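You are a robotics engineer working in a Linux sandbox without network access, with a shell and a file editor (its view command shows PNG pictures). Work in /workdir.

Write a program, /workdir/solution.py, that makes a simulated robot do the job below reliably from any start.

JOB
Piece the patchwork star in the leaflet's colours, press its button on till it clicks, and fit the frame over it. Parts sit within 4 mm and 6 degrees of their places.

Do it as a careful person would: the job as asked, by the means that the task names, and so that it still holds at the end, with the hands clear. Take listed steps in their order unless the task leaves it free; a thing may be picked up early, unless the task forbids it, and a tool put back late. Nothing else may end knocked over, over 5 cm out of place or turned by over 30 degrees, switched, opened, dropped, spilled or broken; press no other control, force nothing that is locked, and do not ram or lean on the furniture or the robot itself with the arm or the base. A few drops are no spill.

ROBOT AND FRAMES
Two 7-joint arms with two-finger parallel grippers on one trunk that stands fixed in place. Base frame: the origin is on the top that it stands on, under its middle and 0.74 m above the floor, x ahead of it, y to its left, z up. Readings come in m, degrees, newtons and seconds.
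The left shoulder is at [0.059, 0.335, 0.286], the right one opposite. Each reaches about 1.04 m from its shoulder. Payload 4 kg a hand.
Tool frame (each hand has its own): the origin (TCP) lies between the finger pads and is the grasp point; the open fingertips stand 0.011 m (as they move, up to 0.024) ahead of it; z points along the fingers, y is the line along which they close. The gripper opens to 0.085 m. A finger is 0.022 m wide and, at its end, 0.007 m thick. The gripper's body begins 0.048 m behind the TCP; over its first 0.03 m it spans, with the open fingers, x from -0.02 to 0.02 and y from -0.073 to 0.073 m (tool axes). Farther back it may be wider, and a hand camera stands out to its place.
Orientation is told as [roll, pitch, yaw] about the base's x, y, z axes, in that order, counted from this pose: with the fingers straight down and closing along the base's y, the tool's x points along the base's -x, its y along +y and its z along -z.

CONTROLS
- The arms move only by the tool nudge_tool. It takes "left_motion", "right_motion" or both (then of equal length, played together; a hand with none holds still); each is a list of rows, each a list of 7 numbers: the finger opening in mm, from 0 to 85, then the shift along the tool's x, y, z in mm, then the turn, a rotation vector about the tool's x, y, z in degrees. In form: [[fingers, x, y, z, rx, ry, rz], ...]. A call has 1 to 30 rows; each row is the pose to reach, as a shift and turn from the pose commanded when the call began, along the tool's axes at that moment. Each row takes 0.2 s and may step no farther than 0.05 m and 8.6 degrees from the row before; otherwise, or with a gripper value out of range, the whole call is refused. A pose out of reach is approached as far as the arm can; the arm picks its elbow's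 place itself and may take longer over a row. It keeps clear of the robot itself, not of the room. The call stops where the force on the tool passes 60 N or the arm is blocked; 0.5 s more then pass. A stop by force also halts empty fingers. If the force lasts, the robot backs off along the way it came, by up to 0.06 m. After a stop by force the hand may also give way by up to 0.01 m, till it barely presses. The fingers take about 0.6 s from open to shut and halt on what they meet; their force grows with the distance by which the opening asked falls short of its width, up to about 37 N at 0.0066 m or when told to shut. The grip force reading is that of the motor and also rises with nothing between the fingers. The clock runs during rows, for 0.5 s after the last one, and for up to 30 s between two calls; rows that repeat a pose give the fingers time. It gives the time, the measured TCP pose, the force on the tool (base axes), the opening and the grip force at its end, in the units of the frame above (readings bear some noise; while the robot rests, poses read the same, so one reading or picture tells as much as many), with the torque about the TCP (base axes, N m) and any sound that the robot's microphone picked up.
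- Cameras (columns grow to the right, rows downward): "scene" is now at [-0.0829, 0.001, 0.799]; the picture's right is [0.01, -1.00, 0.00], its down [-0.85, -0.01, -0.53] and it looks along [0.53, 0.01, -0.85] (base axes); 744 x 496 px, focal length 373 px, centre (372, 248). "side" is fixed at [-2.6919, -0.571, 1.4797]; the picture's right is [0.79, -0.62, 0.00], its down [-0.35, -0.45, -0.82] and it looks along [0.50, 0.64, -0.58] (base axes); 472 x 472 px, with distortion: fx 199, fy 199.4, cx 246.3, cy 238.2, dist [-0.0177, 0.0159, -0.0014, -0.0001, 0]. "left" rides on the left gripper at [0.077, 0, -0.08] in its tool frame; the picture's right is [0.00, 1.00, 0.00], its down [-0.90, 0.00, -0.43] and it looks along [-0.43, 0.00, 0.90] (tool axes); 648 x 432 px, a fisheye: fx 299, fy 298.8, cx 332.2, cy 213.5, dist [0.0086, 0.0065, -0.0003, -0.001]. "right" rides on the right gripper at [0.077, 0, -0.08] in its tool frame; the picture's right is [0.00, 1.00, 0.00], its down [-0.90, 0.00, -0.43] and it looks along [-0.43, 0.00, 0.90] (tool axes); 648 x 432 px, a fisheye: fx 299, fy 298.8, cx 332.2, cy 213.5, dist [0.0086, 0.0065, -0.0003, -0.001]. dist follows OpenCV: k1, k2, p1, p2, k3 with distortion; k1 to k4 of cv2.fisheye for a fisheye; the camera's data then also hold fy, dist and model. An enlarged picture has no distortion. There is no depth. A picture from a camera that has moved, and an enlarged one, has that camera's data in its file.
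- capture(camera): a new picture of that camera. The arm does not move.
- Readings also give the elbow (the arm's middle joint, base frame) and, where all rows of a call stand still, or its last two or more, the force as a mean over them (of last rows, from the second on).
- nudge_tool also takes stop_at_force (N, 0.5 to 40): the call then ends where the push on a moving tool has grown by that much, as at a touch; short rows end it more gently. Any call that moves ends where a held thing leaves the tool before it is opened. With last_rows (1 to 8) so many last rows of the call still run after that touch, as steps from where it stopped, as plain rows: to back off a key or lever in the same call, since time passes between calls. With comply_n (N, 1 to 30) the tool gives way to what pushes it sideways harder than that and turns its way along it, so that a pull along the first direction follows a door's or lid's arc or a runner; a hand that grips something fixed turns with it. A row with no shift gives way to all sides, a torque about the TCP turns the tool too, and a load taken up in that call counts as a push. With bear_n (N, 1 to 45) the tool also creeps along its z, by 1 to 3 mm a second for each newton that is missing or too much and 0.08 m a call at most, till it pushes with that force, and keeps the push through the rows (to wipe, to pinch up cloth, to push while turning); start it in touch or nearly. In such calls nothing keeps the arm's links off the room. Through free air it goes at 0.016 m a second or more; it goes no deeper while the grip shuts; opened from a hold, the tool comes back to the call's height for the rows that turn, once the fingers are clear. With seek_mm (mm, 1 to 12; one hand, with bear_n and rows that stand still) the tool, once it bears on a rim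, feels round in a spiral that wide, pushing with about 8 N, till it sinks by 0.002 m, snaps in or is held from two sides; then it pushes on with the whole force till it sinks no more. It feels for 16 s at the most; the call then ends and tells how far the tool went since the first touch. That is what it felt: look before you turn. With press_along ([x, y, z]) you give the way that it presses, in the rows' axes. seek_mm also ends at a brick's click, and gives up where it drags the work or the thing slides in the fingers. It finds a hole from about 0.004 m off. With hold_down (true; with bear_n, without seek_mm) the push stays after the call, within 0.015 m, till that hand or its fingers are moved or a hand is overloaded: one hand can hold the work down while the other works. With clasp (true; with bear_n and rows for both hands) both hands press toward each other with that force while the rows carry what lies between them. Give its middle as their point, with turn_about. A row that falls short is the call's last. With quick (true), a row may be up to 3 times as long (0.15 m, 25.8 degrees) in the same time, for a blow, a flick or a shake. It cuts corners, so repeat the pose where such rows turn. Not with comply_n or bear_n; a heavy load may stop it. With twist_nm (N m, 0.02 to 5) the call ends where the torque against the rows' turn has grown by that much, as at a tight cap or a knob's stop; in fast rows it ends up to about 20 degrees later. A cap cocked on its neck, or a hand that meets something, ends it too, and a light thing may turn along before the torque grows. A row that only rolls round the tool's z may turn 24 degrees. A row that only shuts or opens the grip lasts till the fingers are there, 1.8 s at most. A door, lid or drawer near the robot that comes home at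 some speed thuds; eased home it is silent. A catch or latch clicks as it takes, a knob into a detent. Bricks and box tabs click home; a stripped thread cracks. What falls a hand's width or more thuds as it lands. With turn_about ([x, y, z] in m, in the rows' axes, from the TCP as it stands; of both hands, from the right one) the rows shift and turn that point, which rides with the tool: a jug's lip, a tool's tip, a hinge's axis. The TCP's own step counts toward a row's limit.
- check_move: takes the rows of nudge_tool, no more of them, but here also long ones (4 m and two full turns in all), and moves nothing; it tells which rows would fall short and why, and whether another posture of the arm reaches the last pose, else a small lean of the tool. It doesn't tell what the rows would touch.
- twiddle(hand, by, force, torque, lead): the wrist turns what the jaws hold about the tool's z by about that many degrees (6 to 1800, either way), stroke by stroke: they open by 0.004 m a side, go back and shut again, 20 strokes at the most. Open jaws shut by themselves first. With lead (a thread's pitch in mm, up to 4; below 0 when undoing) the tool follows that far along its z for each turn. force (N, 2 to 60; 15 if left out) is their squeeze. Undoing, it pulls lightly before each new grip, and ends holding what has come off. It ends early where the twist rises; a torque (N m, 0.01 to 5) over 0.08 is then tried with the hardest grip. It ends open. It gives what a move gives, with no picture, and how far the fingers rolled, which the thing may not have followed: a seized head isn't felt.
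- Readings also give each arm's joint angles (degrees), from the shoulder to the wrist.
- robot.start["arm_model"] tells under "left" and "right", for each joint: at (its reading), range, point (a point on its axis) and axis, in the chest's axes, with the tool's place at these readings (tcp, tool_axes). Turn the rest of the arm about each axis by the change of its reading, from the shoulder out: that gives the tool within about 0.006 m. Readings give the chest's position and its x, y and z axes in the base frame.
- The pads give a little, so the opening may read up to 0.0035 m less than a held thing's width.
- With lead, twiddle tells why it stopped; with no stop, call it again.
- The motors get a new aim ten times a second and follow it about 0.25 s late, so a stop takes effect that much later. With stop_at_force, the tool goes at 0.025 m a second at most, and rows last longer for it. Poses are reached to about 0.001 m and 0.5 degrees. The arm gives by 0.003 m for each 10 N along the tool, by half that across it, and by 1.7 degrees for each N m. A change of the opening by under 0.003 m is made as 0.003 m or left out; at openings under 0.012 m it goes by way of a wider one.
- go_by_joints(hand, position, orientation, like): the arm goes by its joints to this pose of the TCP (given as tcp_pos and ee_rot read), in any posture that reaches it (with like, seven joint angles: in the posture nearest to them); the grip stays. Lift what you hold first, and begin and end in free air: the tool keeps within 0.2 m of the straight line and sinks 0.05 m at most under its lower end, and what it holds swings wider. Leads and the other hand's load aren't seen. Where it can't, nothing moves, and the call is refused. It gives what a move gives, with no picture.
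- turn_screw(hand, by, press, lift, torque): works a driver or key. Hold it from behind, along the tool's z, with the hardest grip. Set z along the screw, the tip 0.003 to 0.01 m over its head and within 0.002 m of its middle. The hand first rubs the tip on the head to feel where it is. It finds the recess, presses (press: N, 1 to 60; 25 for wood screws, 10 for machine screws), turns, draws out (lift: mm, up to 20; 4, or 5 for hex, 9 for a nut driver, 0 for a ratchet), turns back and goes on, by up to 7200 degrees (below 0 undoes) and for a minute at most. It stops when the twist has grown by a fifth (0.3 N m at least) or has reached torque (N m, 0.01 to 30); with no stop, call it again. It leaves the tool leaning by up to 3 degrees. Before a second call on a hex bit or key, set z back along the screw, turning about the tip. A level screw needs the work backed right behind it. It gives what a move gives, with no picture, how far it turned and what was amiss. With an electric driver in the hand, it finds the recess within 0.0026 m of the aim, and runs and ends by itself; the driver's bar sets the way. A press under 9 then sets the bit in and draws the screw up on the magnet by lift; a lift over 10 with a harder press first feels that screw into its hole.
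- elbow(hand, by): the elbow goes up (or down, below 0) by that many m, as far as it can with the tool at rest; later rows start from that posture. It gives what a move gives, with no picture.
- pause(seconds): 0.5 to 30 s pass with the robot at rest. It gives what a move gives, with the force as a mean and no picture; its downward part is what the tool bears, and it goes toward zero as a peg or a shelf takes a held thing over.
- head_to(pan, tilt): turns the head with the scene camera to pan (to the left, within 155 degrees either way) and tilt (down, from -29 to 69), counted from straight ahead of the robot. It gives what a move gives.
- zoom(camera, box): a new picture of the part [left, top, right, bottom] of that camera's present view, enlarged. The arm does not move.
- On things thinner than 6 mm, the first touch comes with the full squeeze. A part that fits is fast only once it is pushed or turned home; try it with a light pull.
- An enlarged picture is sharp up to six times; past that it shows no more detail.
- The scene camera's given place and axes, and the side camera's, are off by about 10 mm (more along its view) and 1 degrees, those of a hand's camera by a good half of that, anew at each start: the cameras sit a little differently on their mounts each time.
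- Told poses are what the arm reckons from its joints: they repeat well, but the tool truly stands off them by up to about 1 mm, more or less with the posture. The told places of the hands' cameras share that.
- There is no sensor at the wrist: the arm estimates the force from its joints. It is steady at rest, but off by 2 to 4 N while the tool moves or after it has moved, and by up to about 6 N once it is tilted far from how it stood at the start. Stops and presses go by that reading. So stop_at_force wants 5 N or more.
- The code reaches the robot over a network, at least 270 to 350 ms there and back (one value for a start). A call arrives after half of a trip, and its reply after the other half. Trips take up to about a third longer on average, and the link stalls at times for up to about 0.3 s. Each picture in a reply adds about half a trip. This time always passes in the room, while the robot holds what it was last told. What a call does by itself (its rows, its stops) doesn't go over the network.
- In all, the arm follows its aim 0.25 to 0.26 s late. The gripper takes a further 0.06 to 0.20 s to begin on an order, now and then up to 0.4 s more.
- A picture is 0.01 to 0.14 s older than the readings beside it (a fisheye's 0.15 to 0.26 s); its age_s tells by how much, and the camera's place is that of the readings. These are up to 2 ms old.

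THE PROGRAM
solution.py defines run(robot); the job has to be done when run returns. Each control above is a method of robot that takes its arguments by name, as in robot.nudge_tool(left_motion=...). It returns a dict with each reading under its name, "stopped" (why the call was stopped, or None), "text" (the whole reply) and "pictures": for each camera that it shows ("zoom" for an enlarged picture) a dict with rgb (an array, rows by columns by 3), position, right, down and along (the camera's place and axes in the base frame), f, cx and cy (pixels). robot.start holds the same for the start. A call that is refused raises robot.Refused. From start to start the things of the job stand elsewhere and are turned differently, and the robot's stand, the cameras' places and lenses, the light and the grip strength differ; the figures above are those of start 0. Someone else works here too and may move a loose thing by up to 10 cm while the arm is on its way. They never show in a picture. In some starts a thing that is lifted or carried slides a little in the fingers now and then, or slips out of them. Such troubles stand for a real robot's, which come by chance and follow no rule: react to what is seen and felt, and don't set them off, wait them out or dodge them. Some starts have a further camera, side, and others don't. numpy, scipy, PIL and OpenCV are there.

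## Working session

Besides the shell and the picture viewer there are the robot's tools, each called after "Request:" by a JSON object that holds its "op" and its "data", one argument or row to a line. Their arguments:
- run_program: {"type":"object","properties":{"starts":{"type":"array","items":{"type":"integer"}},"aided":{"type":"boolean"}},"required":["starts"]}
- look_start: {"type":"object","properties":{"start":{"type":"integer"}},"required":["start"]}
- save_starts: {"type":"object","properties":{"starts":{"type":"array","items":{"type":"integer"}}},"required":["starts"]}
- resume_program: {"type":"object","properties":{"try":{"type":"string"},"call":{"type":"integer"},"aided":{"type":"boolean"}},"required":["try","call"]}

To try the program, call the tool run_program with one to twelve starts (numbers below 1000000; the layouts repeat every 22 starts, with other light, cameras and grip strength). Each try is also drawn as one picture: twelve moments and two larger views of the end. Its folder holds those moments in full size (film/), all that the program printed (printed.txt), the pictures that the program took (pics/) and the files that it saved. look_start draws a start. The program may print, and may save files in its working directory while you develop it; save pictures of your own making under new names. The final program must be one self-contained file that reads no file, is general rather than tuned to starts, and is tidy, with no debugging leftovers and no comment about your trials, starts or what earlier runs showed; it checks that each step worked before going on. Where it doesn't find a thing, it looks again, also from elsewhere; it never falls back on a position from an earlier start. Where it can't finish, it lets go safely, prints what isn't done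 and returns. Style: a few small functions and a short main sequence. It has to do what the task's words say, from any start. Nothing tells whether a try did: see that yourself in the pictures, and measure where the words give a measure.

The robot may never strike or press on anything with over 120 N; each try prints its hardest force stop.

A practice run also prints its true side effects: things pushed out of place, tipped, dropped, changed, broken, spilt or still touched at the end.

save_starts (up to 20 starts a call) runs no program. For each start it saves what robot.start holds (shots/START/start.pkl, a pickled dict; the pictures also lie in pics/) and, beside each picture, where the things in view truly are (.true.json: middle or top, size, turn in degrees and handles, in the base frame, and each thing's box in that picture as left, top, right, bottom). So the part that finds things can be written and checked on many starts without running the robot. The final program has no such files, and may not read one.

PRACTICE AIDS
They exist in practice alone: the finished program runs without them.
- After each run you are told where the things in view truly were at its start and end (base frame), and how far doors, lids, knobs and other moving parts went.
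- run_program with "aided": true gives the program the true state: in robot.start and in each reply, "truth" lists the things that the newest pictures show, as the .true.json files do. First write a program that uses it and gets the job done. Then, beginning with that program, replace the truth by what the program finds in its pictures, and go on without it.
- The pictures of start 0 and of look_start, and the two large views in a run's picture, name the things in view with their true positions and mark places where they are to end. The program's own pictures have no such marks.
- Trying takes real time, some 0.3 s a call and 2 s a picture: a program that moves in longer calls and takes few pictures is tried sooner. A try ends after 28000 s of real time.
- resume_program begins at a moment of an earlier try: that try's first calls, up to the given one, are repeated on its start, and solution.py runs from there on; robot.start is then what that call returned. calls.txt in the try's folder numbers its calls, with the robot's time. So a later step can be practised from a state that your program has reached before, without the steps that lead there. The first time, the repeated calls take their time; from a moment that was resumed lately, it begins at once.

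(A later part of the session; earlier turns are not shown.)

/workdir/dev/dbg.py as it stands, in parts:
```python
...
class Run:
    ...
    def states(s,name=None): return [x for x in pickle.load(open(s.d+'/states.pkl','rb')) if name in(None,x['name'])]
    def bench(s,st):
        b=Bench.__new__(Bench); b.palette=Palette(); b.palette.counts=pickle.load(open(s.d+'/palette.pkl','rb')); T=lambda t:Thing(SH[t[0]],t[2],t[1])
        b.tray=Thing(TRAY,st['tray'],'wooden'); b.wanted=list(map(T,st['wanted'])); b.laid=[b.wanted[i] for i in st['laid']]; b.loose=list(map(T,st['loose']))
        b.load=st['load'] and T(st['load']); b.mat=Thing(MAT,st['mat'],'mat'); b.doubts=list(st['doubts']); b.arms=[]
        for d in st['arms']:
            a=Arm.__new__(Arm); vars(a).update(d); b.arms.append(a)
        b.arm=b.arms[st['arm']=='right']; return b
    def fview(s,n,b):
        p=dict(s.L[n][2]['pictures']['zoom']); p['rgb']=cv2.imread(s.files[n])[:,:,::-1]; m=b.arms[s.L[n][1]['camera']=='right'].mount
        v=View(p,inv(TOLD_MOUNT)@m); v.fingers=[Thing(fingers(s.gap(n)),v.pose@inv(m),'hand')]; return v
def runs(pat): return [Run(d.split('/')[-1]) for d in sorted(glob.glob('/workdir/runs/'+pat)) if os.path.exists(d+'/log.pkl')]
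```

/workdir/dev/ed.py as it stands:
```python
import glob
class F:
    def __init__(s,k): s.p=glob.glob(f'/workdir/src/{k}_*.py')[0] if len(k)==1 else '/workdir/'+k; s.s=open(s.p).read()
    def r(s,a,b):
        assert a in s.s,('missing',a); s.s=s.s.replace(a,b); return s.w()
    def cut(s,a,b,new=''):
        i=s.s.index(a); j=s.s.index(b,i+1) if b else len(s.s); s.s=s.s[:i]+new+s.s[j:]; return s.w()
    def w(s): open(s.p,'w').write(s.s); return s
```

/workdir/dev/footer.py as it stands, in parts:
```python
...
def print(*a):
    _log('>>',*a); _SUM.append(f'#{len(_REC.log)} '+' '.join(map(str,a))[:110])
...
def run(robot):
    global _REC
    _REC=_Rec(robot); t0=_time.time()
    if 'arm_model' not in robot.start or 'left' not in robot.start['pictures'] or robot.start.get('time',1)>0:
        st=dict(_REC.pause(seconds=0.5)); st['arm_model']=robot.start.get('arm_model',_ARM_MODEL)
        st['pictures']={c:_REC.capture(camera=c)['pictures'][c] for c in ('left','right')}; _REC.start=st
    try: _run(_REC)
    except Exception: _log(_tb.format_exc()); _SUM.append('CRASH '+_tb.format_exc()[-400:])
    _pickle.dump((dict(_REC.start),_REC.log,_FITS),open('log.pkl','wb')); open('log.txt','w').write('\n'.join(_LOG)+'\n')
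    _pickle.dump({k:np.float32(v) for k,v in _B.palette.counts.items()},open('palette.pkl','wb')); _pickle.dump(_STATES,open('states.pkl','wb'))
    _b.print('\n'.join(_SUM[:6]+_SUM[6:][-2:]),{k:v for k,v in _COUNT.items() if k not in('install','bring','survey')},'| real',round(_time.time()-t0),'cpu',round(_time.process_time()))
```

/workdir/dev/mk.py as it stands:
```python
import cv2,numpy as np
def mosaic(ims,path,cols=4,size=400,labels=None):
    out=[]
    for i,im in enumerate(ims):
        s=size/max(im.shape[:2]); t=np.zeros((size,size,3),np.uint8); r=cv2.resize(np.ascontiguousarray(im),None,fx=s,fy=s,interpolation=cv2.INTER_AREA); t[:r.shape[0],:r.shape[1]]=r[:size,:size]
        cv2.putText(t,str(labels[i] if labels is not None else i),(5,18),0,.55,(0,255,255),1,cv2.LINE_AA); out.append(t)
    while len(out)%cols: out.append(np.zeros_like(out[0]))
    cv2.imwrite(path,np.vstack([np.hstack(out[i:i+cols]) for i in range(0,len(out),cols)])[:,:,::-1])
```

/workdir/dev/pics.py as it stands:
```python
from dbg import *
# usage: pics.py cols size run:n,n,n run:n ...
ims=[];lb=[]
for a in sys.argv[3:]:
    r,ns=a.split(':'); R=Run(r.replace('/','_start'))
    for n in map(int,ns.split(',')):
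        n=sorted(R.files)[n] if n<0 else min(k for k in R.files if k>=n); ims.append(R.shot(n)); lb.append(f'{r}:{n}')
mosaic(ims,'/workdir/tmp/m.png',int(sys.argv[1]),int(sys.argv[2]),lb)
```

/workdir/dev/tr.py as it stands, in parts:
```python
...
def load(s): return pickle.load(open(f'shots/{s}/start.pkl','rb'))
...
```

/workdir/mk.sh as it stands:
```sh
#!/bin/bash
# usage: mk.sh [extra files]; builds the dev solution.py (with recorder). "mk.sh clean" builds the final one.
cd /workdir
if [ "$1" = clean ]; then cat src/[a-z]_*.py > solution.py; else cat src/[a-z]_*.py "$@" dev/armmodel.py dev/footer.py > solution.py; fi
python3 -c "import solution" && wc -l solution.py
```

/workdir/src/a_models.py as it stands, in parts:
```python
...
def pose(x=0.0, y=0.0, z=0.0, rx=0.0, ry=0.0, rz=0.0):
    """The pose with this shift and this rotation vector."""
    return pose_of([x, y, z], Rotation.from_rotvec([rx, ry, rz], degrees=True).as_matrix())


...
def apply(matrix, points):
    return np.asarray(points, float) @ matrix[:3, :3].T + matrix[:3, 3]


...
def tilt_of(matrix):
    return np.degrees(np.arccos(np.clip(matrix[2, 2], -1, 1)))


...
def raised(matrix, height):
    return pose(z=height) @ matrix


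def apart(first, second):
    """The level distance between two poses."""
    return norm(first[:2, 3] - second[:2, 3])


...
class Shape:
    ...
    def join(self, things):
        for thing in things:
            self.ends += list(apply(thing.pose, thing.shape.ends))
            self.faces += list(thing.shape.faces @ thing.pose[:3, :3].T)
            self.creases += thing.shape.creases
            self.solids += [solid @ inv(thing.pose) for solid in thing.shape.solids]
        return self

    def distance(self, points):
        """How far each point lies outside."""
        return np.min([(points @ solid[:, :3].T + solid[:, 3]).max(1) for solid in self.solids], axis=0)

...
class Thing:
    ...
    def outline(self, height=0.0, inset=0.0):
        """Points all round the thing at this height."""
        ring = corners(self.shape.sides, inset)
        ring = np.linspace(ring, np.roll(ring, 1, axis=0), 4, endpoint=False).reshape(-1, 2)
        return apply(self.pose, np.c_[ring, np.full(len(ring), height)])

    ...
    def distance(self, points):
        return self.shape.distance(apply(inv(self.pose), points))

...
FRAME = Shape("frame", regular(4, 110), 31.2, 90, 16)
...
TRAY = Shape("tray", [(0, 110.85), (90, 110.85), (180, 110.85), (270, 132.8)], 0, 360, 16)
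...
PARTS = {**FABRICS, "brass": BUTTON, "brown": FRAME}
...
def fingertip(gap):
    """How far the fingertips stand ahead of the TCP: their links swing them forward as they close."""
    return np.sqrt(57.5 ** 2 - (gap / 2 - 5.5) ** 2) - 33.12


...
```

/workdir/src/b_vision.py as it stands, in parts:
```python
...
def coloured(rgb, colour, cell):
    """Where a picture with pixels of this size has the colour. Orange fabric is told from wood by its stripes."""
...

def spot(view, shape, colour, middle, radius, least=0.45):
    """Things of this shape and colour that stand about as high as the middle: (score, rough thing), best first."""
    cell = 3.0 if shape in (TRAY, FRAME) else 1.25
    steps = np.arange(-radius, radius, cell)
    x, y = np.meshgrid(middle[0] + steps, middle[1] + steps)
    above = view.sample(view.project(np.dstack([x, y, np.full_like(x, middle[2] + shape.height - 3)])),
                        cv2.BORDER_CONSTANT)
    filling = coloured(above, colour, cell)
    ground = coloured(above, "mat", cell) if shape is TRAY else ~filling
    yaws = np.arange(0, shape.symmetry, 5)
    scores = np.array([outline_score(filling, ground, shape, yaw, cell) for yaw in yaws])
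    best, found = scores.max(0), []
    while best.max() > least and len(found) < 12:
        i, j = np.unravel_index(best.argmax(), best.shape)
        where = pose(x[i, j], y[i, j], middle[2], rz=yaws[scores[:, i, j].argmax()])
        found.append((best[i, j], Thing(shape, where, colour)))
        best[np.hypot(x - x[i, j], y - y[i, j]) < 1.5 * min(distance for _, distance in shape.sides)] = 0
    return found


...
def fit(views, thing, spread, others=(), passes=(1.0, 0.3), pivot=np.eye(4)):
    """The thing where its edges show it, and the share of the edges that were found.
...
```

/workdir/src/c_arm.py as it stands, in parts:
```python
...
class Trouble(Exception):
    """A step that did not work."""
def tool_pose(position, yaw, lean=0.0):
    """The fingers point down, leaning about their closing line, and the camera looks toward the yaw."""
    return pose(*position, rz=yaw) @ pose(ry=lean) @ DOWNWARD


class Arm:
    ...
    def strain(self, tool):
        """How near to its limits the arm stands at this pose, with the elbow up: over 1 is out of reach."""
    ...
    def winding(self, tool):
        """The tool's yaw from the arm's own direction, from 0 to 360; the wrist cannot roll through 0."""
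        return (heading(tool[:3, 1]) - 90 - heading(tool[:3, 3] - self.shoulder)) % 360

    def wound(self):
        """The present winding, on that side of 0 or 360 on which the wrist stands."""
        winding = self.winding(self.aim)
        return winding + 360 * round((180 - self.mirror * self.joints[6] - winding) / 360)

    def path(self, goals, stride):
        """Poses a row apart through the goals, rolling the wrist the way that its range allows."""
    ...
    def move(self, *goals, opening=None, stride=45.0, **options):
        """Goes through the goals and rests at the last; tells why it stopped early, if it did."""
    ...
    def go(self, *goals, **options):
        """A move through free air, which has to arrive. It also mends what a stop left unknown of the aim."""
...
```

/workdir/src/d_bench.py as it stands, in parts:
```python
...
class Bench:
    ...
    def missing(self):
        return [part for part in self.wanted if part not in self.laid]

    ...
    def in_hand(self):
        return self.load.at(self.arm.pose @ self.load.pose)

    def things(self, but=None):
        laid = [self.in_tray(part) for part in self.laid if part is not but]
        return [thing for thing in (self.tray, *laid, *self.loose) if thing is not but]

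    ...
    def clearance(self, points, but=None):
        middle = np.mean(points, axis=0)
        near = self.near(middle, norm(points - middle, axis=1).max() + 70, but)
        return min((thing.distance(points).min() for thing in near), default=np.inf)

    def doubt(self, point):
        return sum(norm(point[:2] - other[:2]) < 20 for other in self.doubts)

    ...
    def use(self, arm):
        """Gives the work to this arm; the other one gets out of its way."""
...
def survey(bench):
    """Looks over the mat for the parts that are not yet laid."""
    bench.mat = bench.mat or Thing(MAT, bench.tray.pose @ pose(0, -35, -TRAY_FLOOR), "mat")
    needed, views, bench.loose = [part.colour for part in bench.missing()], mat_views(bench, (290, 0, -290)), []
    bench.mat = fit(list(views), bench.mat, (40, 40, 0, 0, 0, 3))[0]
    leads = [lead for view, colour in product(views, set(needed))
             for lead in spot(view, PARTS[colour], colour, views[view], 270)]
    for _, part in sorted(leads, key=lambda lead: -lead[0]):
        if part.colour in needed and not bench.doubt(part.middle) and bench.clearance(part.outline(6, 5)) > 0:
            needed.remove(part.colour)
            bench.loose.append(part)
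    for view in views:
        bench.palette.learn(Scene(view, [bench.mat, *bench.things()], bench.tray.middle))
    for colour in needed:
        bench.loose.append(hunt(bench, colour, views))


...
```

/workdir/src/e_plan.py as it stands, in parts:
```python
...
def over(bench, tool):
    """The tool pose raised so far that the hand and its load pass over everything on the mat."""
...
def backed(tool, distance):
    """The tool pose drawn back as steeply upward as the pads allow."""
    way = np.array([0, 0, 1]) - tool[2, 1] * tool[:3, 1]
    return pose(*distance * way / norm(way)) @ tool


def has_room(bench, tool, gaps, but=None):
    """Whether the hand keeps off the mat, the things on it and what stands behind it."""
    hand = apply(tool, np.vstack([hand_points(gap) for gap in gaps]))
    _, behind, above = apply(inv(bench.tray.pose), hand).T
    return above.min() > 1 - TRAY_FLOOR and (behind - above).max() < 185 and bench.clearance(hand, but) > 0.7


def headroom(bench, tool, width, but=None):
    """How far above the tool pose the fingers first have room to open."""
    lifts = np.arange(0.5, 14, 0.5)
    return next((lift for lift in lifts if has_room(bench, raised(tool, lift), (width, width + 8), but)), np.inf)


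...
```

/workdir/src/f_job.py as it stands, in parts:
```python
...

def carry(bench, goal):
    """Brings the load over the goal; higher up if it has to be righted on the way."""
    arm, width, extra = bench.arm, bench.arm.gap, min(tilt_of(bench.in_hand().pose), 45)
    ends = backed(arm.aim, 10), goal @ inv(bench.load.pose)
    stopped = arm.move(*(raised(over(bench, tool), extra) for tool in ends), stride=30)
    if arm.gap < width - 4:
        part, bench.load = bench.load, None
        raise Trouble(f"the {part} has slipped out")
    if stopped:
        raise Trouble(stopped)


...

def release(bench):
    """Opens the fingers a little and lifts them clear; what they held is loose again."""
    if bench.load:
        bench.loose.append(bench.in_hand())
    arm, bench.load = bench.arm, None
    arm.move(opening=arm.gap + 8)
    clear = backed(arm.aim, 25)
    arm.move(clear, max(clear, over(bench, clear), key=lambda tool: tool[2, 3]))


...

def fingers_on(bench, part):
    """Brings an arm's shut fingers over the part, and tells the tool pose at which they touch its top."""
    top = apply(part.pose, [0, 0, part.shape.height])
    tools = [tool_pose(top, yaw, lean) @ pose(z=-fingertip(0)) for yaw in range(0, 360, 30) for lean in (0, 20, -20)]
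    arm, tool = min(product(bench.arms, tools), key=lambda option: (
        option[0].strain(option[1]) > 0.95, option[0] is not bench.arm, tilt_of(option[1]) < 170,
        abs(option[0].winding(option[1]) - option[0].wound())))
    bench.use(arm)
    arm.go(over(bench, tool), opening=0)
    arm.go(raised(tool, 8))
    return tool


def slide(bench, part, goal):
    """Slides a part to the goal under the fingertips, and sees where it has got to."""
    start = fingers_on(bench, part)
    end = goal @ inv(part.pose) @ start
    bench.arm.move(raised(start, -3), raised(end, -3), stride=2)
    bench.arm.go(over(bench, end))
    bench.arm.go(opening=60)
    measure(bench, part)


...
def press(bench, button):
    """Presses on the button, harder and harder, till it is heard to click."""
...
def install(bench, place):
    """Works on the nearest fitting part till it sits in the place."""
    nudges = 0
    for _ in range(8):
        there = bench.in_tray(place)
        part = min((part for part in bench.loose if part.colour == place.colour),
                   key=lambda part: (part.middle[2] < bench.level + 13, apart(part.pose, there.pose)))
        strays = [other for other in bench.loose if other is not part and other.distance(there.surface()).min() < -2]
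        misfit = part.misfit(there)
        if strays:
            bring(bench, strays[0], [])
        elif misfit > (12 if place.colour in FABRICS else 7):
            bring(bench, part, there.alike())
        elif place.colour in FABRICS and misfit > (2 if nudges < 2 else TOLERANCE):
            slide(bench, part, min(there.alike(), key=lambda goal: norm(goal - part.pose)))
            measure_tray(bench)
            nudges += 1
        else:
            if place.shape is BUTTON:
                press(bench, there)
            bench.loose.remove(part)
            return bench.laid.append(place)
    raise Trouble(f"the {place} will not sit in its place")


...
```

Request:
{"op": "run_program", "data": {
  "starts": [7,8,19]
}}

```text
start 7: the program ran to its end; ended at 668 s after 363 calls; force stops 0; side effects: none; picture: runs/018_start7/film.png
truly, at the start (base frame, m): cream square patch middle [0.127, -0.12, 0.019], turned 45.0 degrees; cream square patch middle [0.184, -0.064, 0.019], turned 45.0 degrees; cream square patch middle [0.24, -0.007, 0.019], turned 45.0 degrees; cream square patch middle [0.297, 0.049, 0.019], turned 45.0 degrees; pink triangle patch middle [0.715, 0.104, 0.019], turned 45.0 degrees; pink triangle patch middle [0.763, 0.152, 0.019], turned 45.0 degrees; pink triangle patch middle [0.811, 0.2, 0.019], turned 45.0 degrees; pink triangle patch middle [0.859, 0.248, 0.019], turned 45.0 degrees; red diamond patch middle [0.35, -0.227, 0.019], turned 135.0 degrees; blue diamond patch middle [0.209, -0.187, 0.019], turned 135.0 degrees; orange diamond patch middle [0.361, -0.035, 0.019], turned 135.0 degrees; green diamond patch middle [0.401, -0.176, 0.019], turned 135.0 degrees; red diamond patch middle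 [0.31, -0.086, 0.019], turned 135.0 degrees; blue diamond patch middle [0.452, -0.125, 0.019], turned 135.0 degrees; orange diamond patch middle [0.299, -0.278, 0.019], turned 135.0 degrees; green diamond patch middle [0.26, -0.136, 0.019], turned 135.0 degrees
truly, at the end (base frame, m): cream square patch middle [0.563, 0.089, 0.031], turned 136.0 degrees; cream square patch middle [0.478, 0.003, 0.031], turned 44.0 degrees; cream square patch middle [0.391, 0.088, 0.031], turned 45.0 degrees; cream square patch middle [0.477, 0.174, 0.031], turned 45.0 degrees; pink triangle patch middle [0.526, 0.137, 0.031], turned 45.0 degrees; pink triangle patch middle [0.429, 0.136, 0.031], turned 135.0 degrees; pink triangle patch middle [0.429, 0.041, 0.031], turned -135.0 degrees; pink triangle patch middle [0.526, 0.04, 0.031], turned -45.0 degrees; red diamond patch middle [0.458, 0.046, 0.031], turned 68.0 degrees; blue diamond patch middle [0.495, 0.046, 0.031], turned 113.0 degrees; orange diamond patch middle [0.434, 0.107, 0.031], turned 158.0 degrees; green diamond patch middle [0.434, 0.071, 0.031], turned -157.0 degrees; red diamond patch middle [0.494, 0.131, 0.031], turned -112.0 degrees; blue diamond patch middle [0.459, 0.131, 0.031], turned 113.0 degrees; orange diamond patch middle [0.52, 0.07, 0.031], turned 158.0 degrees; green diamond patch middle [0.522, 0.106, 0.031], turned -157.0 degrees
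#43 Trouble: the cream square does not go down
#71 Trouble: the cream square is not where it should be
#183 Trouble: the pink triangle does not go down {'let_go': 3, 'unhem': 1, 'slide': 5, 'examine': 3, 'hunt': 2} | real 727 cpu 117

start 8: the program ran to its end; ended at 842 s after 337 calls; force stops 0; side effects: none; picture: runs/018_start8/film.png
truly, at the start (base frame, m): cream square patch middle [0.425, -0.345, 0.019], turned 90.0 degrees; cream square patch middle [0.425, -0.265, 0.019], turned 90.0 degrees; cream square patch middle [0.425, -0.185, 0.019], turned 90.0 degrees; cream square patch middle [0.425, -0.105, 0.019], turned 90.0 degrees; pink triangle patch middle [0.682, 0.229, 0.019], turned 90.0 degrees; pink triangle patch middle [0.682, 0.297, 0.019], turned 90.0 degrees; pink triangle patch middle [0.682, 0.365, 0.019], turned 90.0 degrees; pink triangle patch middle [0.682, 0.433, 0.019], turned 90.0 degrees; red diamond patch middle [0.658, -0.263, 0.019], turned 180.0 degrees; blue diamond patch middle [0.53, -0.335, 0.019], turned 180.0 degrees; orange diamond patch middle [0.53, -0.119, 0.019], turned 180.0 degrees; green diamond patch middle [0.658, -0.191, 0.019], turned 180.0 degrees; red diamond patch middle [0.53, -0.191, 0.019], turned 180.0 degrees; blue diamond patch middle [0.658, -0.119, 0.019], turned 180.0 degrees; orange diamond patch middle [0.658, -0.335, 0.019], turned 180.0 degrees; green diamond patch middle [0.53, -0.263, 0.019], turned 180.0 degrees
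truly, at the end (base frame, m): cream square patch middle [0.586, 0.111, 0.031], turned 90.0 degrees; cream square patch middle [0.585, -0.009, 0.031], turned 90.0 degrees; cream square patch middle [0.464, -0.011, 0.031], turned 90.0 degrees; cream square patch middle [0.465, 0.109, 0.031], turned 91.0 degrees; pink triangle patch middle [0.525, 0.117, 0.031], turned 91.0 degrees; pink triangle patch middle [0.459, 0.048, 0.031], turned -180.0 degrees; pink triangle patch middle [0.524, -0.017, 0.031], turned -89.0 degrees; pink triangle patch middle [0.571, 0.049, 0.031], turned -3.0 degrees; red diamond patch middle [0.658, -0.263, 0.019], turned 180.0 degrees; blue diamond patch middle [0.53, -0.335, 0.019], turned 180.0 degrees; orange diamond patch middle [0.53, -0.119, 0.019], turned 180.0 degrees; green diamond patch middle [0.658, -0.191, 0.019], turned 180.0 degrees; red diamond patch middle [0.53, -0.191, 0.019], turned 180.0 degrees; blue diamond patch middle [0.658, -0.119, 0.019], turned 180.0 degrees; orange diamond patch middle [0.658, -0.335, 0.019], turned 180.0 degrees; green diamond patch middle [0.53, -0.263, 0.019], turned 180.0 degrees
#52 Trouble: the cream square has slipped out
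#140 Trouble: the pink triangle has slipped out
#163 Trouble: the fingers cannot get at the pink triangle
#186 Trouble: the fingers cannot get at the pink triangle
#218 Trouble: the pink triangle is not where it should be
#241 Trouble: the fingers cannot get at the pink triangle
#333 Trouble: the fingers cannot get at the pink triangle
#337 Not done: pink triangle, red diamond, blue diamond, orange diamond, green diamond, red diamond, blue diamond,  {'let_go': 10, 'hunt': 9, 'examine': 10, 'slide': 1, 'unhem': 7} | real 957 cpu 310

start 19: the program ran to its end; ended at 538 s after 288 calls; force stops 0; side effects: none; picture: runs/018_start19/film.png
truly, at the start (base frame, m): cream square patch middle [0.425, -0.445, 0.019], turned 90.0 degrees; cream square patch middle [0.425, -0.365, 0.019], turned 90.0 degrees; cream square patch middle [0.425, -0.285, 0.019], turned 90.0 degrees; cream square patch middle [0.425, -0.205, 0.019], turned 90.0 degrees; pink triangle patch middle [0.682, 0.129, 0.019], turned 90.0 degrees; pink triangle patch middle [0.682, 0.197, 0.019], turned 90.0 degrees; pink triangle patch middle [0.682, 0.265, 0.019], turned 90.0 degrees; pink triangle patch middle [0.682, 0.333, 0.019], turned 90.0 degrees; red diamond patch middle [0.658, -0.363, 0.019], turned 180.0 degrees; blue diamond patch middle [0.53, -0.435, 0.019], turned 180.0 degrees; orange diamond patch middle [0.53, -0.219, 0.019], turned 180.0 degrees; green diamond patch middle [0.658, -0.291, 0.019], turned 180.0 degrees; red diamond patch middle [0.53, -0.291, 0.019], turned 180.0 degrees; blue diamond patch middle [0.658, -0.219, 0.019], turned 180.0 degrees; orange diamond patch middle [0.658, -0.435, 0.019], turned 180.0 degrees; green diamond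 patch middle [0.53, -0.363, 0.019], turned 180.0 degrees
truly, at the end (base frame, m): cream square patch middle [0.586, 0.01, 0.031], turned 180.0 degrees; cream square patch middle [0.586, -0.111, 0.031], turned 90.0 degrees; cream square patch middle [0.465, -0.111, 0.031], turned 90.0 degrees; cream square patch middle [0.465, 0.01, 0.031], turned 90.0 degrees; pink triangle patch middle [0.526, 0.017, 0.031], turned 90.0 degrees; pink triangle patch middle [0.457, -0.051, 0.031], turned 180.0 degrees; pink triangle patch middle [0.524, -0.119, 0.031], turned -90.0 degrees; pink triangle patch middle [0.593, -0.051, 0.031], turned 1.0 degrees; red diamond patch middle [0.543, -0.094, 0.031], turned -67.0 degrees; blue diamond patch middle [0.567, -0.069, 0.031], turned 158.0 degrees; orange diamond patch middle [0.483, -0.068, 0.031], turned -158.0 degrees; green diamond patch middle [0.507, -0.094, 0.031], turned -112.0 degrees; red diamond patch middle [0.508, -0.008, 0.031], turned -68.0 degrees; blue diamond patch middle [0.482, -0.033, 0.031], turned 157.0 degrees; orange diamond patch middle [0.568, -0.033, 0.031], turned -158.0 degrees; green diamond patch middle [0.543, -0.007, 0.031], turned -113.0 degrees
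 {'slide': 2} | real 559 cpu 55
```

```bash
cd /workdir && ./show 018/7 33 71 | grep -E 'fit|==|->|>>|FORCE' | cut -c1-130; ./show 018/7 173 184 | grep -E 'fit|==|->|>>|FORCE' | cut -c1-130; ./show 018/8 140 164 | grep -E 'fit|==|->|>>' | cut -c1-130; ./py pics.py 4 380 018/7:34,40,50,65,180 018/8:56,144,158
```

```text
#33 fit measure cream square s=0.81 [477.5 172.7 21.3] yaw 44.8 tilt 0.0 d [-0.2 -1.2 0.0 0.0 0.0 -0.0]
#33 == install cream square
#33 == bring cream square
#35 fit measure cream square s=0.79 [240.3 -6.9 9.3] yaw 44.8 tilt 0.0 d [0.2 -2.4 0.0 0.0 0.0 -0.2]
#40 fit measure_load cream square s=0.77 [391.6 88.6 58.3] yaw 44.6 tilt 0.5 d [-0.4 0.2 -0.6 0.4 -0.2 -0.3]
#40 fit measure_load cream square s=0.66 [391.9 88.4 58.7] yaw 44.8 tilt 0.0 d [-0.3 -0.1 -0.2 0.0 0.0 -0.1]
#41 fit measure_tray wooden tray s=0.72 [476.8 88.4 21.3] yaw 44.8 tilt 0.0 d [0.1 -0.2 0.0 0.0 0.0 0.0]
>> Trouble: the cream square does not go down
#43 == let_go
#50 fit find_tray  whole s=0.78 [477.0 88.7 21.3] yaw 44.8 tilt 0.0 d [0.4 0.1 0.0 0.0 0.0 0.0]
#50 == survey
#56 fit survey mat mat s=0.67 [501.6 63.4 9.3] yaw 45.0 tilt 0.0 d [-0.3 -0.0 0.0 0.0 0.0 -0.0]
#58 fit check_patches wooden tray s=0.82 [477.0 88.3 21.3] yaw 44.8 tilt 0.0 d [-0.3 -0.3 0.0 0.0 0.0 -0.1]
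#58 fit check_patches cream square s=0.69 [477.6 172.5 21.3] yaw 44.8 tilt 0.0 d [-0.6 -0.9 0.0 0.0 0.0 0.0]
#58 == install cream square
#58 == bring cream square
#58 == unhem cream square
#58 == slide cream square
#64 fit measure cream square s=0.29 [345.7 256.8 9.3] yaw 50.9 tilt 0.0 d [-3.2 2.1 0.0 0.0 0.0 5.9]
#64 == examine cream square
#71 fit examine cream square s=0.35 [345.3 280.7 2.2] yaw -78.5 tilt 76.8 d [-2.5 5.0 1.9 -1.2 4.5 2.7]
   -> None
>> Trouble: the cream square is not where it should be
#71 == let_go
#173 fit measure pink triangle s=0.72 [430.3 40.9 21.3] yaw -134.6 tilt 0.0 d [-0.4 2.3 0.0 0.0 0.0 0.4]
#173 == install pink triangle
#173 == bring pink triangle
#175 fit measure pink triangle s=0.68 [858.8 248.4 9.3] yaw 44.9 tilt 0.0 d [0.7 0.3 0.0 0.0 0.0 -0.1]
#180 fit measure_load pink triangle s=0.58 [524.2 39.9 58.4] yaw -45.5 tilt 0.7 d [-0.3 -0.4 -1.4 -0.3 0.0 0.1]
#180 fit measure_load pink triangle s=0.51 [523.3 39.5 60.4] yaw -45.4 tilt 0.4 d [-0.6 -1.4 0.6 0.0 0.0 0.1]
#181 fit measure_tray wooden tray s=0.87 [477.4 88.7 21.3] yaw 44.8 tilt 0.0 d [0.6 0.2 0.0 0.0 0.0 0.0]
>> Trouble: the pink triangle does not go down
#183 == let_go
>> Trouble: the pink triangle has slipped out
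#140 == let_go
#144 fit find_tray  whole s=0.64 [524.7 49.4 21.4] yaw 90.1 tilt 0.0 d [-0.0 0.3 0.0 0.0 0.0 0.0]
#144 == survey
#150 fit survey mat mat s=0.78 [559.6 49.4 9.4] yaw 90.0 tilt 0.0 d [0.0 -0.1 0.0 0.0 0.0 -0.0]
#150 == hunt brown
#154 == examine brown frame
#161 fit examine brown frame s=0.71 [501.7 339.4 9.7] yaw 90.0 tilt 0.1 d [-0.0 1.1 0.7 4.9 -1.5 1.4]
   -> ('[501.8 339.4 25.0]', 0)
#163 fit check_patches wooden tray s=0.83 [524.7 49.5 21.4] yaw 90.0 tilt 0.0 d [0.2 -0.0 0.0 0.0 0.0 -0.0]
#163 fit check_patches cream square s=0.56 [465.0 108.5 21.4] yaw 90.7 tilt 0.0 d [-1.3 -0.6 0.0 0.0 0.0 0.7]
#163 fit check_patches cream square s=0.54 [463.9 -11.2 21.4] yaw 180.0 tilt 0.0 d [0.5 0.5 0.0 0.0 0.0 -0.1]
#163 fit check_patches cream square s=0.65 [584.9 -9.5 21.4] yaw -90.1 tilt 0.0 d [-1.2 -0.1 0.0 0.0 0.0 -0.1]
#163 fit check_patches cream square s=0.65 [585.3 110.5 21.4] yaw 0.6 tilt 0.0 d [0.3 0.7 0.0 0.0 0.0 0.6]
#163 fit check_patches pink triangle s=0.52 [525.2 118.3 21.4] yaw 90.1 tilt 0.0 d [1.0 -0.6 0.0 0.0 0.0 0.1]
#163 fit check_patches pink triangle s=0.54 [458.6 47.8 21.4] yaw -179.9 tilt 0.0 d [-1.7 1.7 0.0 0.0 0.0 0.0]
#163 fit check_patches pink triangle s=0.59 [523.9 -17.3 21.4] yaw -88.9 tilt 0.0 d [-0.9 -0.7 0.0 0.0 0.0 1.1]
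#163 == install pink triangle
#163 == bring pink triangle
#163 == unhem pink triangle
>> Trouble: the fingers cannot get at the pink triangle
#163 == let_go
```

View /workdir/tmp/m.png

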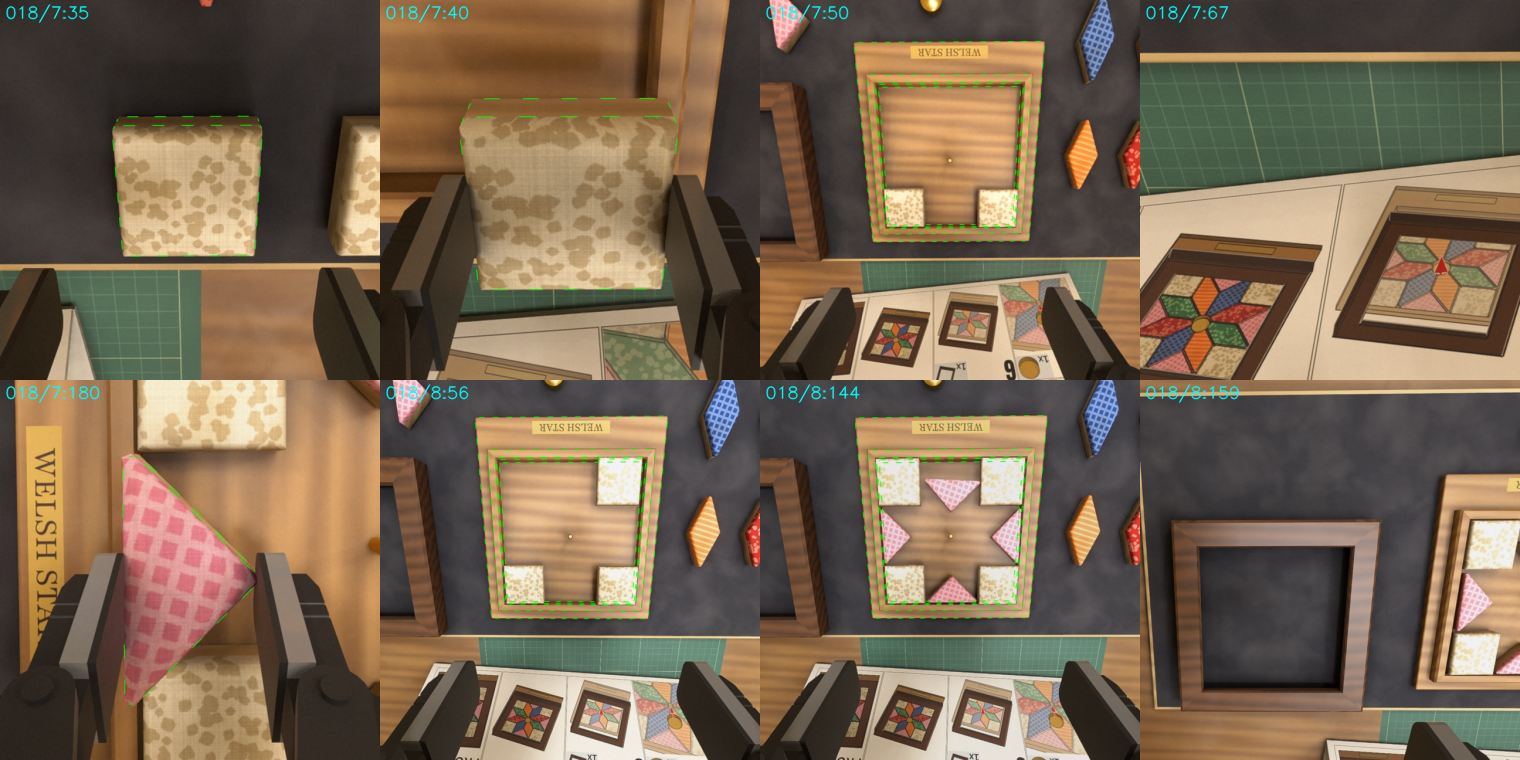

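```bash
cd /workdir && ./show 018/7 42 44 | cut -c1-200; ./show 018/7 183 183 | cut -c1-200;  ./show 018/7 60 62 | cut -c1-200; cat > dev/t10.py <<'EOF'
from dbg import *
# support of flat leads in survey views
for r in runs('018*'):
  for st in r.states('survey')[:3]:
    b=r.bench(st); ns=[n for n in sorted(r.files) if n>st['n']]; nf=next(f for f in r.fits if f['who']=='survey' and f['n']>st['n']); ns=[n for n in ns if n<=nf['n'] and not any(f['n']==n and f['who']!='survey' for f in r.fits)]
    b2=r.bench(next(s for s in r.states() if s['n']>=nf['n'])); b.arms=b2.arms; b.mat=b2.mat
    views={r.fview(n,b):p for n,p in zip(ns,apply(b.mat.pose,[(a,0,0) for a in (290,0,-290)]))}
    needed=[p.colour for p in b.missing()]
    leads=[(*l,v) for v,c in product(views,set(needed)) for l in spot(v,PARTS[c],c,views[v],270)]; b.loose=[]; out=[]
    for s,part,v in sorted(leads,key=lambda l:-l[0]):
        if b.mat.distance(part.pose[None,:3,3])[0]<1 and b.clearance(part.outline(6,5))>0:
            f,sup=fit([v],part,(6,6,0,0,0,6),b.things()); ok=part.colour in needed and sup>.45
            out.append(f"{'' if ok else '!'}{part.colour[:3]} {s:.2f}/{sup:.2f}".replace('0.','.'))
            if ok: needed.remove(part.colour); b.loose.append(f)
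    print(r.name,st['n'],needed,', '.join(out))
EOF
./py t10.py
```

```text
#42 t85.0 l n2 g41 [390.8 88.5 84.6] [0.0 0.0 134.9] F [0.8 -1.1 1.2] gap 49.3 OFF [-0.1 -0.5 -0.3][0.0 -0.0 -0.0]
#43 t87.2 l n11 g41 [391.7 88.5 64.2] [0.0 -0.1 134.9] F [1.3 -0.2 1.9] gap 41.1 stopped in row 8 (left hand): the held thing left the tool; the commanded pose is now the measured o OFF [0.0 0.0 0.0][
>> Trouble: the cream square does not go down
#43 == let_go
#44 t91.0 l n14 g41 [666.7 283.7 92.5] [0.0 -0.1 -180.0] F [0.5 0.9 0.9] gap 41.1 OFF [-0.5 0.5 -0.5][0.0 0.1 -0.1]
#183 t354.2 l n9 g26 [534.1 48.8 68.1] [-0.1 23.9 44.6] F [0.7 -0.1 3.4] gap 25.2 stopped in row 6 (left hand): the held thing left the tool; the commanded pose is now the measured o OFF [0.0 0.0 0.0]
>> Trouble: the pink triangle does not go down
#183 == let_go
#60 t131.6 l n2 g0 [359.4 251.8 62.0] [0.0 0.1 149.8] F [1.1 -2.8 6.5] gap 0.0 OFF [1.4 -0.6 0.6][-0.1 -0.1 -0.2]
#61 t135.9 l n17 g0 [368.1 235.2 50.0] [0.0 0.0 149.8] F [-0.1 1.4 2.9] gap 0.0 OFF [0.1 0.1 -0.4][0.0 0.0 -0.2]
#62 t137.1 l n2 g0 [367.7 235.5 94.0] [0.0 0.1 149.9] F [2.0 -0.9 0.0] gap 0.0 OFF [-0.3 0.4 0.2][-0.1 -0.1 -0.1]
018_start19 12 [] bra 1.00/.68, gre 1.00/.85, gre 1.00/.76, ora 1.00/.65, blu 1.00/.66, ora .99/.72, blu .98/.61, pin .98/.61, pin .97/.79, pin .96/.75, red .96/.78, cre .95/.63, pin .94/.72, cre .94/.78, cre .93/.79, cre .92/.66, red .92/.78, bro .73/.62
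018_start7 12 [] pin 1.00/.76, ora 1.00/.65, red 1.00/.77, red 1.00/.74, cre 1.00/.73, blu 1.00/.75, pin 1.00/.67, pin 1.00/.75, ora 1.00/.72, pin 1.00/.77, gre 1.00/.87, gre 1.00/.76, blu .99/.66, cre .98/.74, cre .97/.72, cre .97/.75, bra .94/.68, bro .81/.65
018_start7 50 ['cream'] pin 1.00/.74, red 1.00/.78, pin 1.00/.75, ora 1.00/.66, ora 1.00/.72, red 1.00/.74, pin 1.00/.75, pin 1.00/.75, blu 1.00/.74, gre .98/.76, gre .98/.86, cre .98/.75, blu .98/.66, cre .97/.70, bra .91/.68, bro .80/.66
018_start7 75 ['cream'] pin 1.00/.76, pin 1.00/.76, ora 1.00/.65, bra 1.00/.68, red 1.00/.77, red 1.00/.75, blu 1.00/.74, pin 1.00/.67, ora 1.00/.72, pin 1.00/.73, gre .99/.87, gre .99/.77, blu .99/.66, cre .97/.75, cre .97/.70, bro .80/.66
018_start8 12 [] blu 1.00/.66, ora 1.00/.64, bra 1.00/.73, blu 1.00/.53, ora 1.00/.76, gre 1.00/.71, cre 1.00/.82, cre 1.00/.84, gre 1.00/.74, pin 1.00/.81, red 1.00/.79, pin 1.00/.73, pin 1.00/.75, pin 1.00/.68, cre .99/.85, cre .99/.72, red .99/.71, !pin .69/.37, !pin .63/.38, !pin .63/.34, !pin .62/.28, !pin .61/.34, !pin .61/.37, !pin .61/.37, !pin .61/.49, bro .56/.67
018_start8 56 ['cream'] pin 1.00/.66, blu 1.00/.70, ora 1.00/.63, blu 1.00/.54, ora 1.00/.77, gre 1.00/.77, gre 1.00/.74, red 1.00/.80, pin 1.00/.70, pin 1.00/.77, pin 1.00/.74, cre 1.00/.74, bra 1.00/.73, red .97/.73, !pin .69/.42, !pin .67/.39, !pin .63/.48, !pin .62/.35, !pin .62/.40, !pin .61/.38, !pin .61/.39, !pin .61/.35, bro .56/.65
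018_start8 144 ['brown'] blu 1.00/.69, ora 1.00/.65, bra 1.00/.73, blu 1.00/.56, ora 1.00/.75, gre 1.00/.73, red 1.00/.80, gre 1.00/.76, red .99/.71, !pin .68/.37, !pin .63/.39, !pin .63/.35, !pin .63/.40, !pin .62/.30, !pin .62/.38, !pin .61/.41, !pin .61/.37, !pin .60/.40, pin .60/.48, !pin .60/.38
```

```bash
cd /workdir/dev && python3 - <<'EOF'
from ed import F
F('b').r('''    ground = coloured(above, "mat", cell) if shape is TRAY else ~filling
''','''    ground = coloured(above, "mat", cell) if shape in (TRAY, FRAME) else ~filling
    filling = ~ground if shape is FRAME else filling  # its varnish mirrors the light
''').r("radius, least=0.45):","radius, least):")
F('d').r("views[view], 270)]",'views[view], 270, 0.6 if colour == "brown" else 0.8)]').r('''        if part.colour in needed and not bench.doubt(part.middle) and bench.clearance(part.outline(6, 5)) > 0:
''','''        free = bench.mat.distance([part.pose[:3, 3]])[0] < 1 and bench.clearance(part.outline(6, 5)) > 0
        if free and part.colour in needed and not bench.doubt(part.middle):
''')
f=F('f')
f.cut('def carry(','def release(','''def haul(bench, *goals, **options):
    """Moves the loaded hand, and checks that the load is still in it."""
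    width = bench.arm.gap
    stopped = bench.arm.move(*goals, **options)
    if bench.arm.gap < width - 4:
        part, bench.load = bench.load, None
        raise Trouble(f"the {part} has slipped out")
    return stopped


def carry(bench, goal):
    """Brings the load over the goal; higher up if it has to be righted on the way."""
    extra, ends = min(tilt_of(bench.in_hand().pose), 45), (backed(bench.arm.aim, 10), goal @ inv(bench.load.pose))
    start, end = (raised(over(bench, tool), extra) for tool in ends)
    if haul(bench, start, end, stride=30):
        raise Trouble(f"the {bench.load} has not arrived")


def lower(bench, goal):
    """Lowers the load toward the goal for as far as the fingers have room; tells how far it stopped short."""
    arm, tool = bench.arm, goal @ inv(bench.load.pose)
    lift = min(headroom(bench, tool, arm.gap), 15)
    haul(bench, raised(over(bench, tool), -8))
    stopped = haul(bench, raised(tool, lift), stride=3, stop_at_force=18)
    return arm.pose[2, 3] - tool[2, 3] - lift if stopped else 0.0


''')
f.cut('def fingers_on(','def slide(','''def fingers_on(bench, part):
    """Brings an arm's shut fingers over the part, and tells the tool pose at which they touch its top."""
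    def cost(option):
        arm, tool = option
        return arm is not bench.arm, tilt_of(tool) < 170, abs(arm.winding(tool) - arm.wound())

    top = apply(part.pose, [0, 0, part.shape.height])
    tools = [tool_pose(top, yaw, lean) @ pose(z=-fingertip(0)) for yaw in range(0, 360, 30) for lean in (0, 24, -24)]
    options = [(arm, tool) for arm, tool in product(bench.arms, tools)
               if arm.strain(tool) < 0.97 and has_room(bench, raised(tool, 4), [0], part)]
    if not options:
        raise Trouble(f"the fingers cannot get at the {part}")
    arm, tool = min(options, key=cost)
    bench.use(arm)
    arm.go(over(bench, tool), opening=0)
    arm.go(raised(tool, 8))
    return tool


''')
f.r("                press(bench, there)\n","                part.pose = there.pose\n                press(bench, part)\n")
EOF
cat > x6.py <<'EOF'


_plain_carry = carry
_DROP = {}


def carry(bench, goal):
    rnd = _DROP.setdefault('rnd', np.random.default_rng(int(bench.arms[0].lens['f'] * 1000)))
    done = _DROP.setdefault('done', set()); k = len(bench.laid)
    picks = _DROP.setdefault('picks', {int(rnd.integers(0, 8)), int(rnd.integers(8, 16)), int(rnd.integers(4, 16)), int(rnd.integers(16, 18))})
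    if k in picks and k not in done and tilt_of(bench.in_hand().pose) < 10:
        done.add(k); arm = bench.arm
        start, end = over(bench, backed(arm.aim, 10)), over(bench, goal @ inv(bench.load.pose))
        way = arm.path([start, end], 10); left = np.array([apart(p, end) for p in way]); back = rnd.uniform(15, 170)
        at = way[np.abs(left - back).argmin()]
        haul(bench, start, at, stride=30)
        arm.move(at @ pose(*rnd.uniform(-12, 12, 2)), opening=arm.gap + 3, stride=4)
        part, bench.load = bench.load, None
        raise Trouble(f"DROP {part}")
    _plain_carry(bench, goal)
EOF
cd ..; python3 - <<'EOF'
import sys; sys.path.insert(0,'dev')
from ed import F
F('dev/footer.py').r("_SUM[:6]+_SUM[6:][-2:]","[x.replace('Trouble: ','') for x in _SUM[:9]+_SUM[9:][-2:]]")
EOF
./mk.sh dev/x6.py
```

```text
1378 solution.py
```

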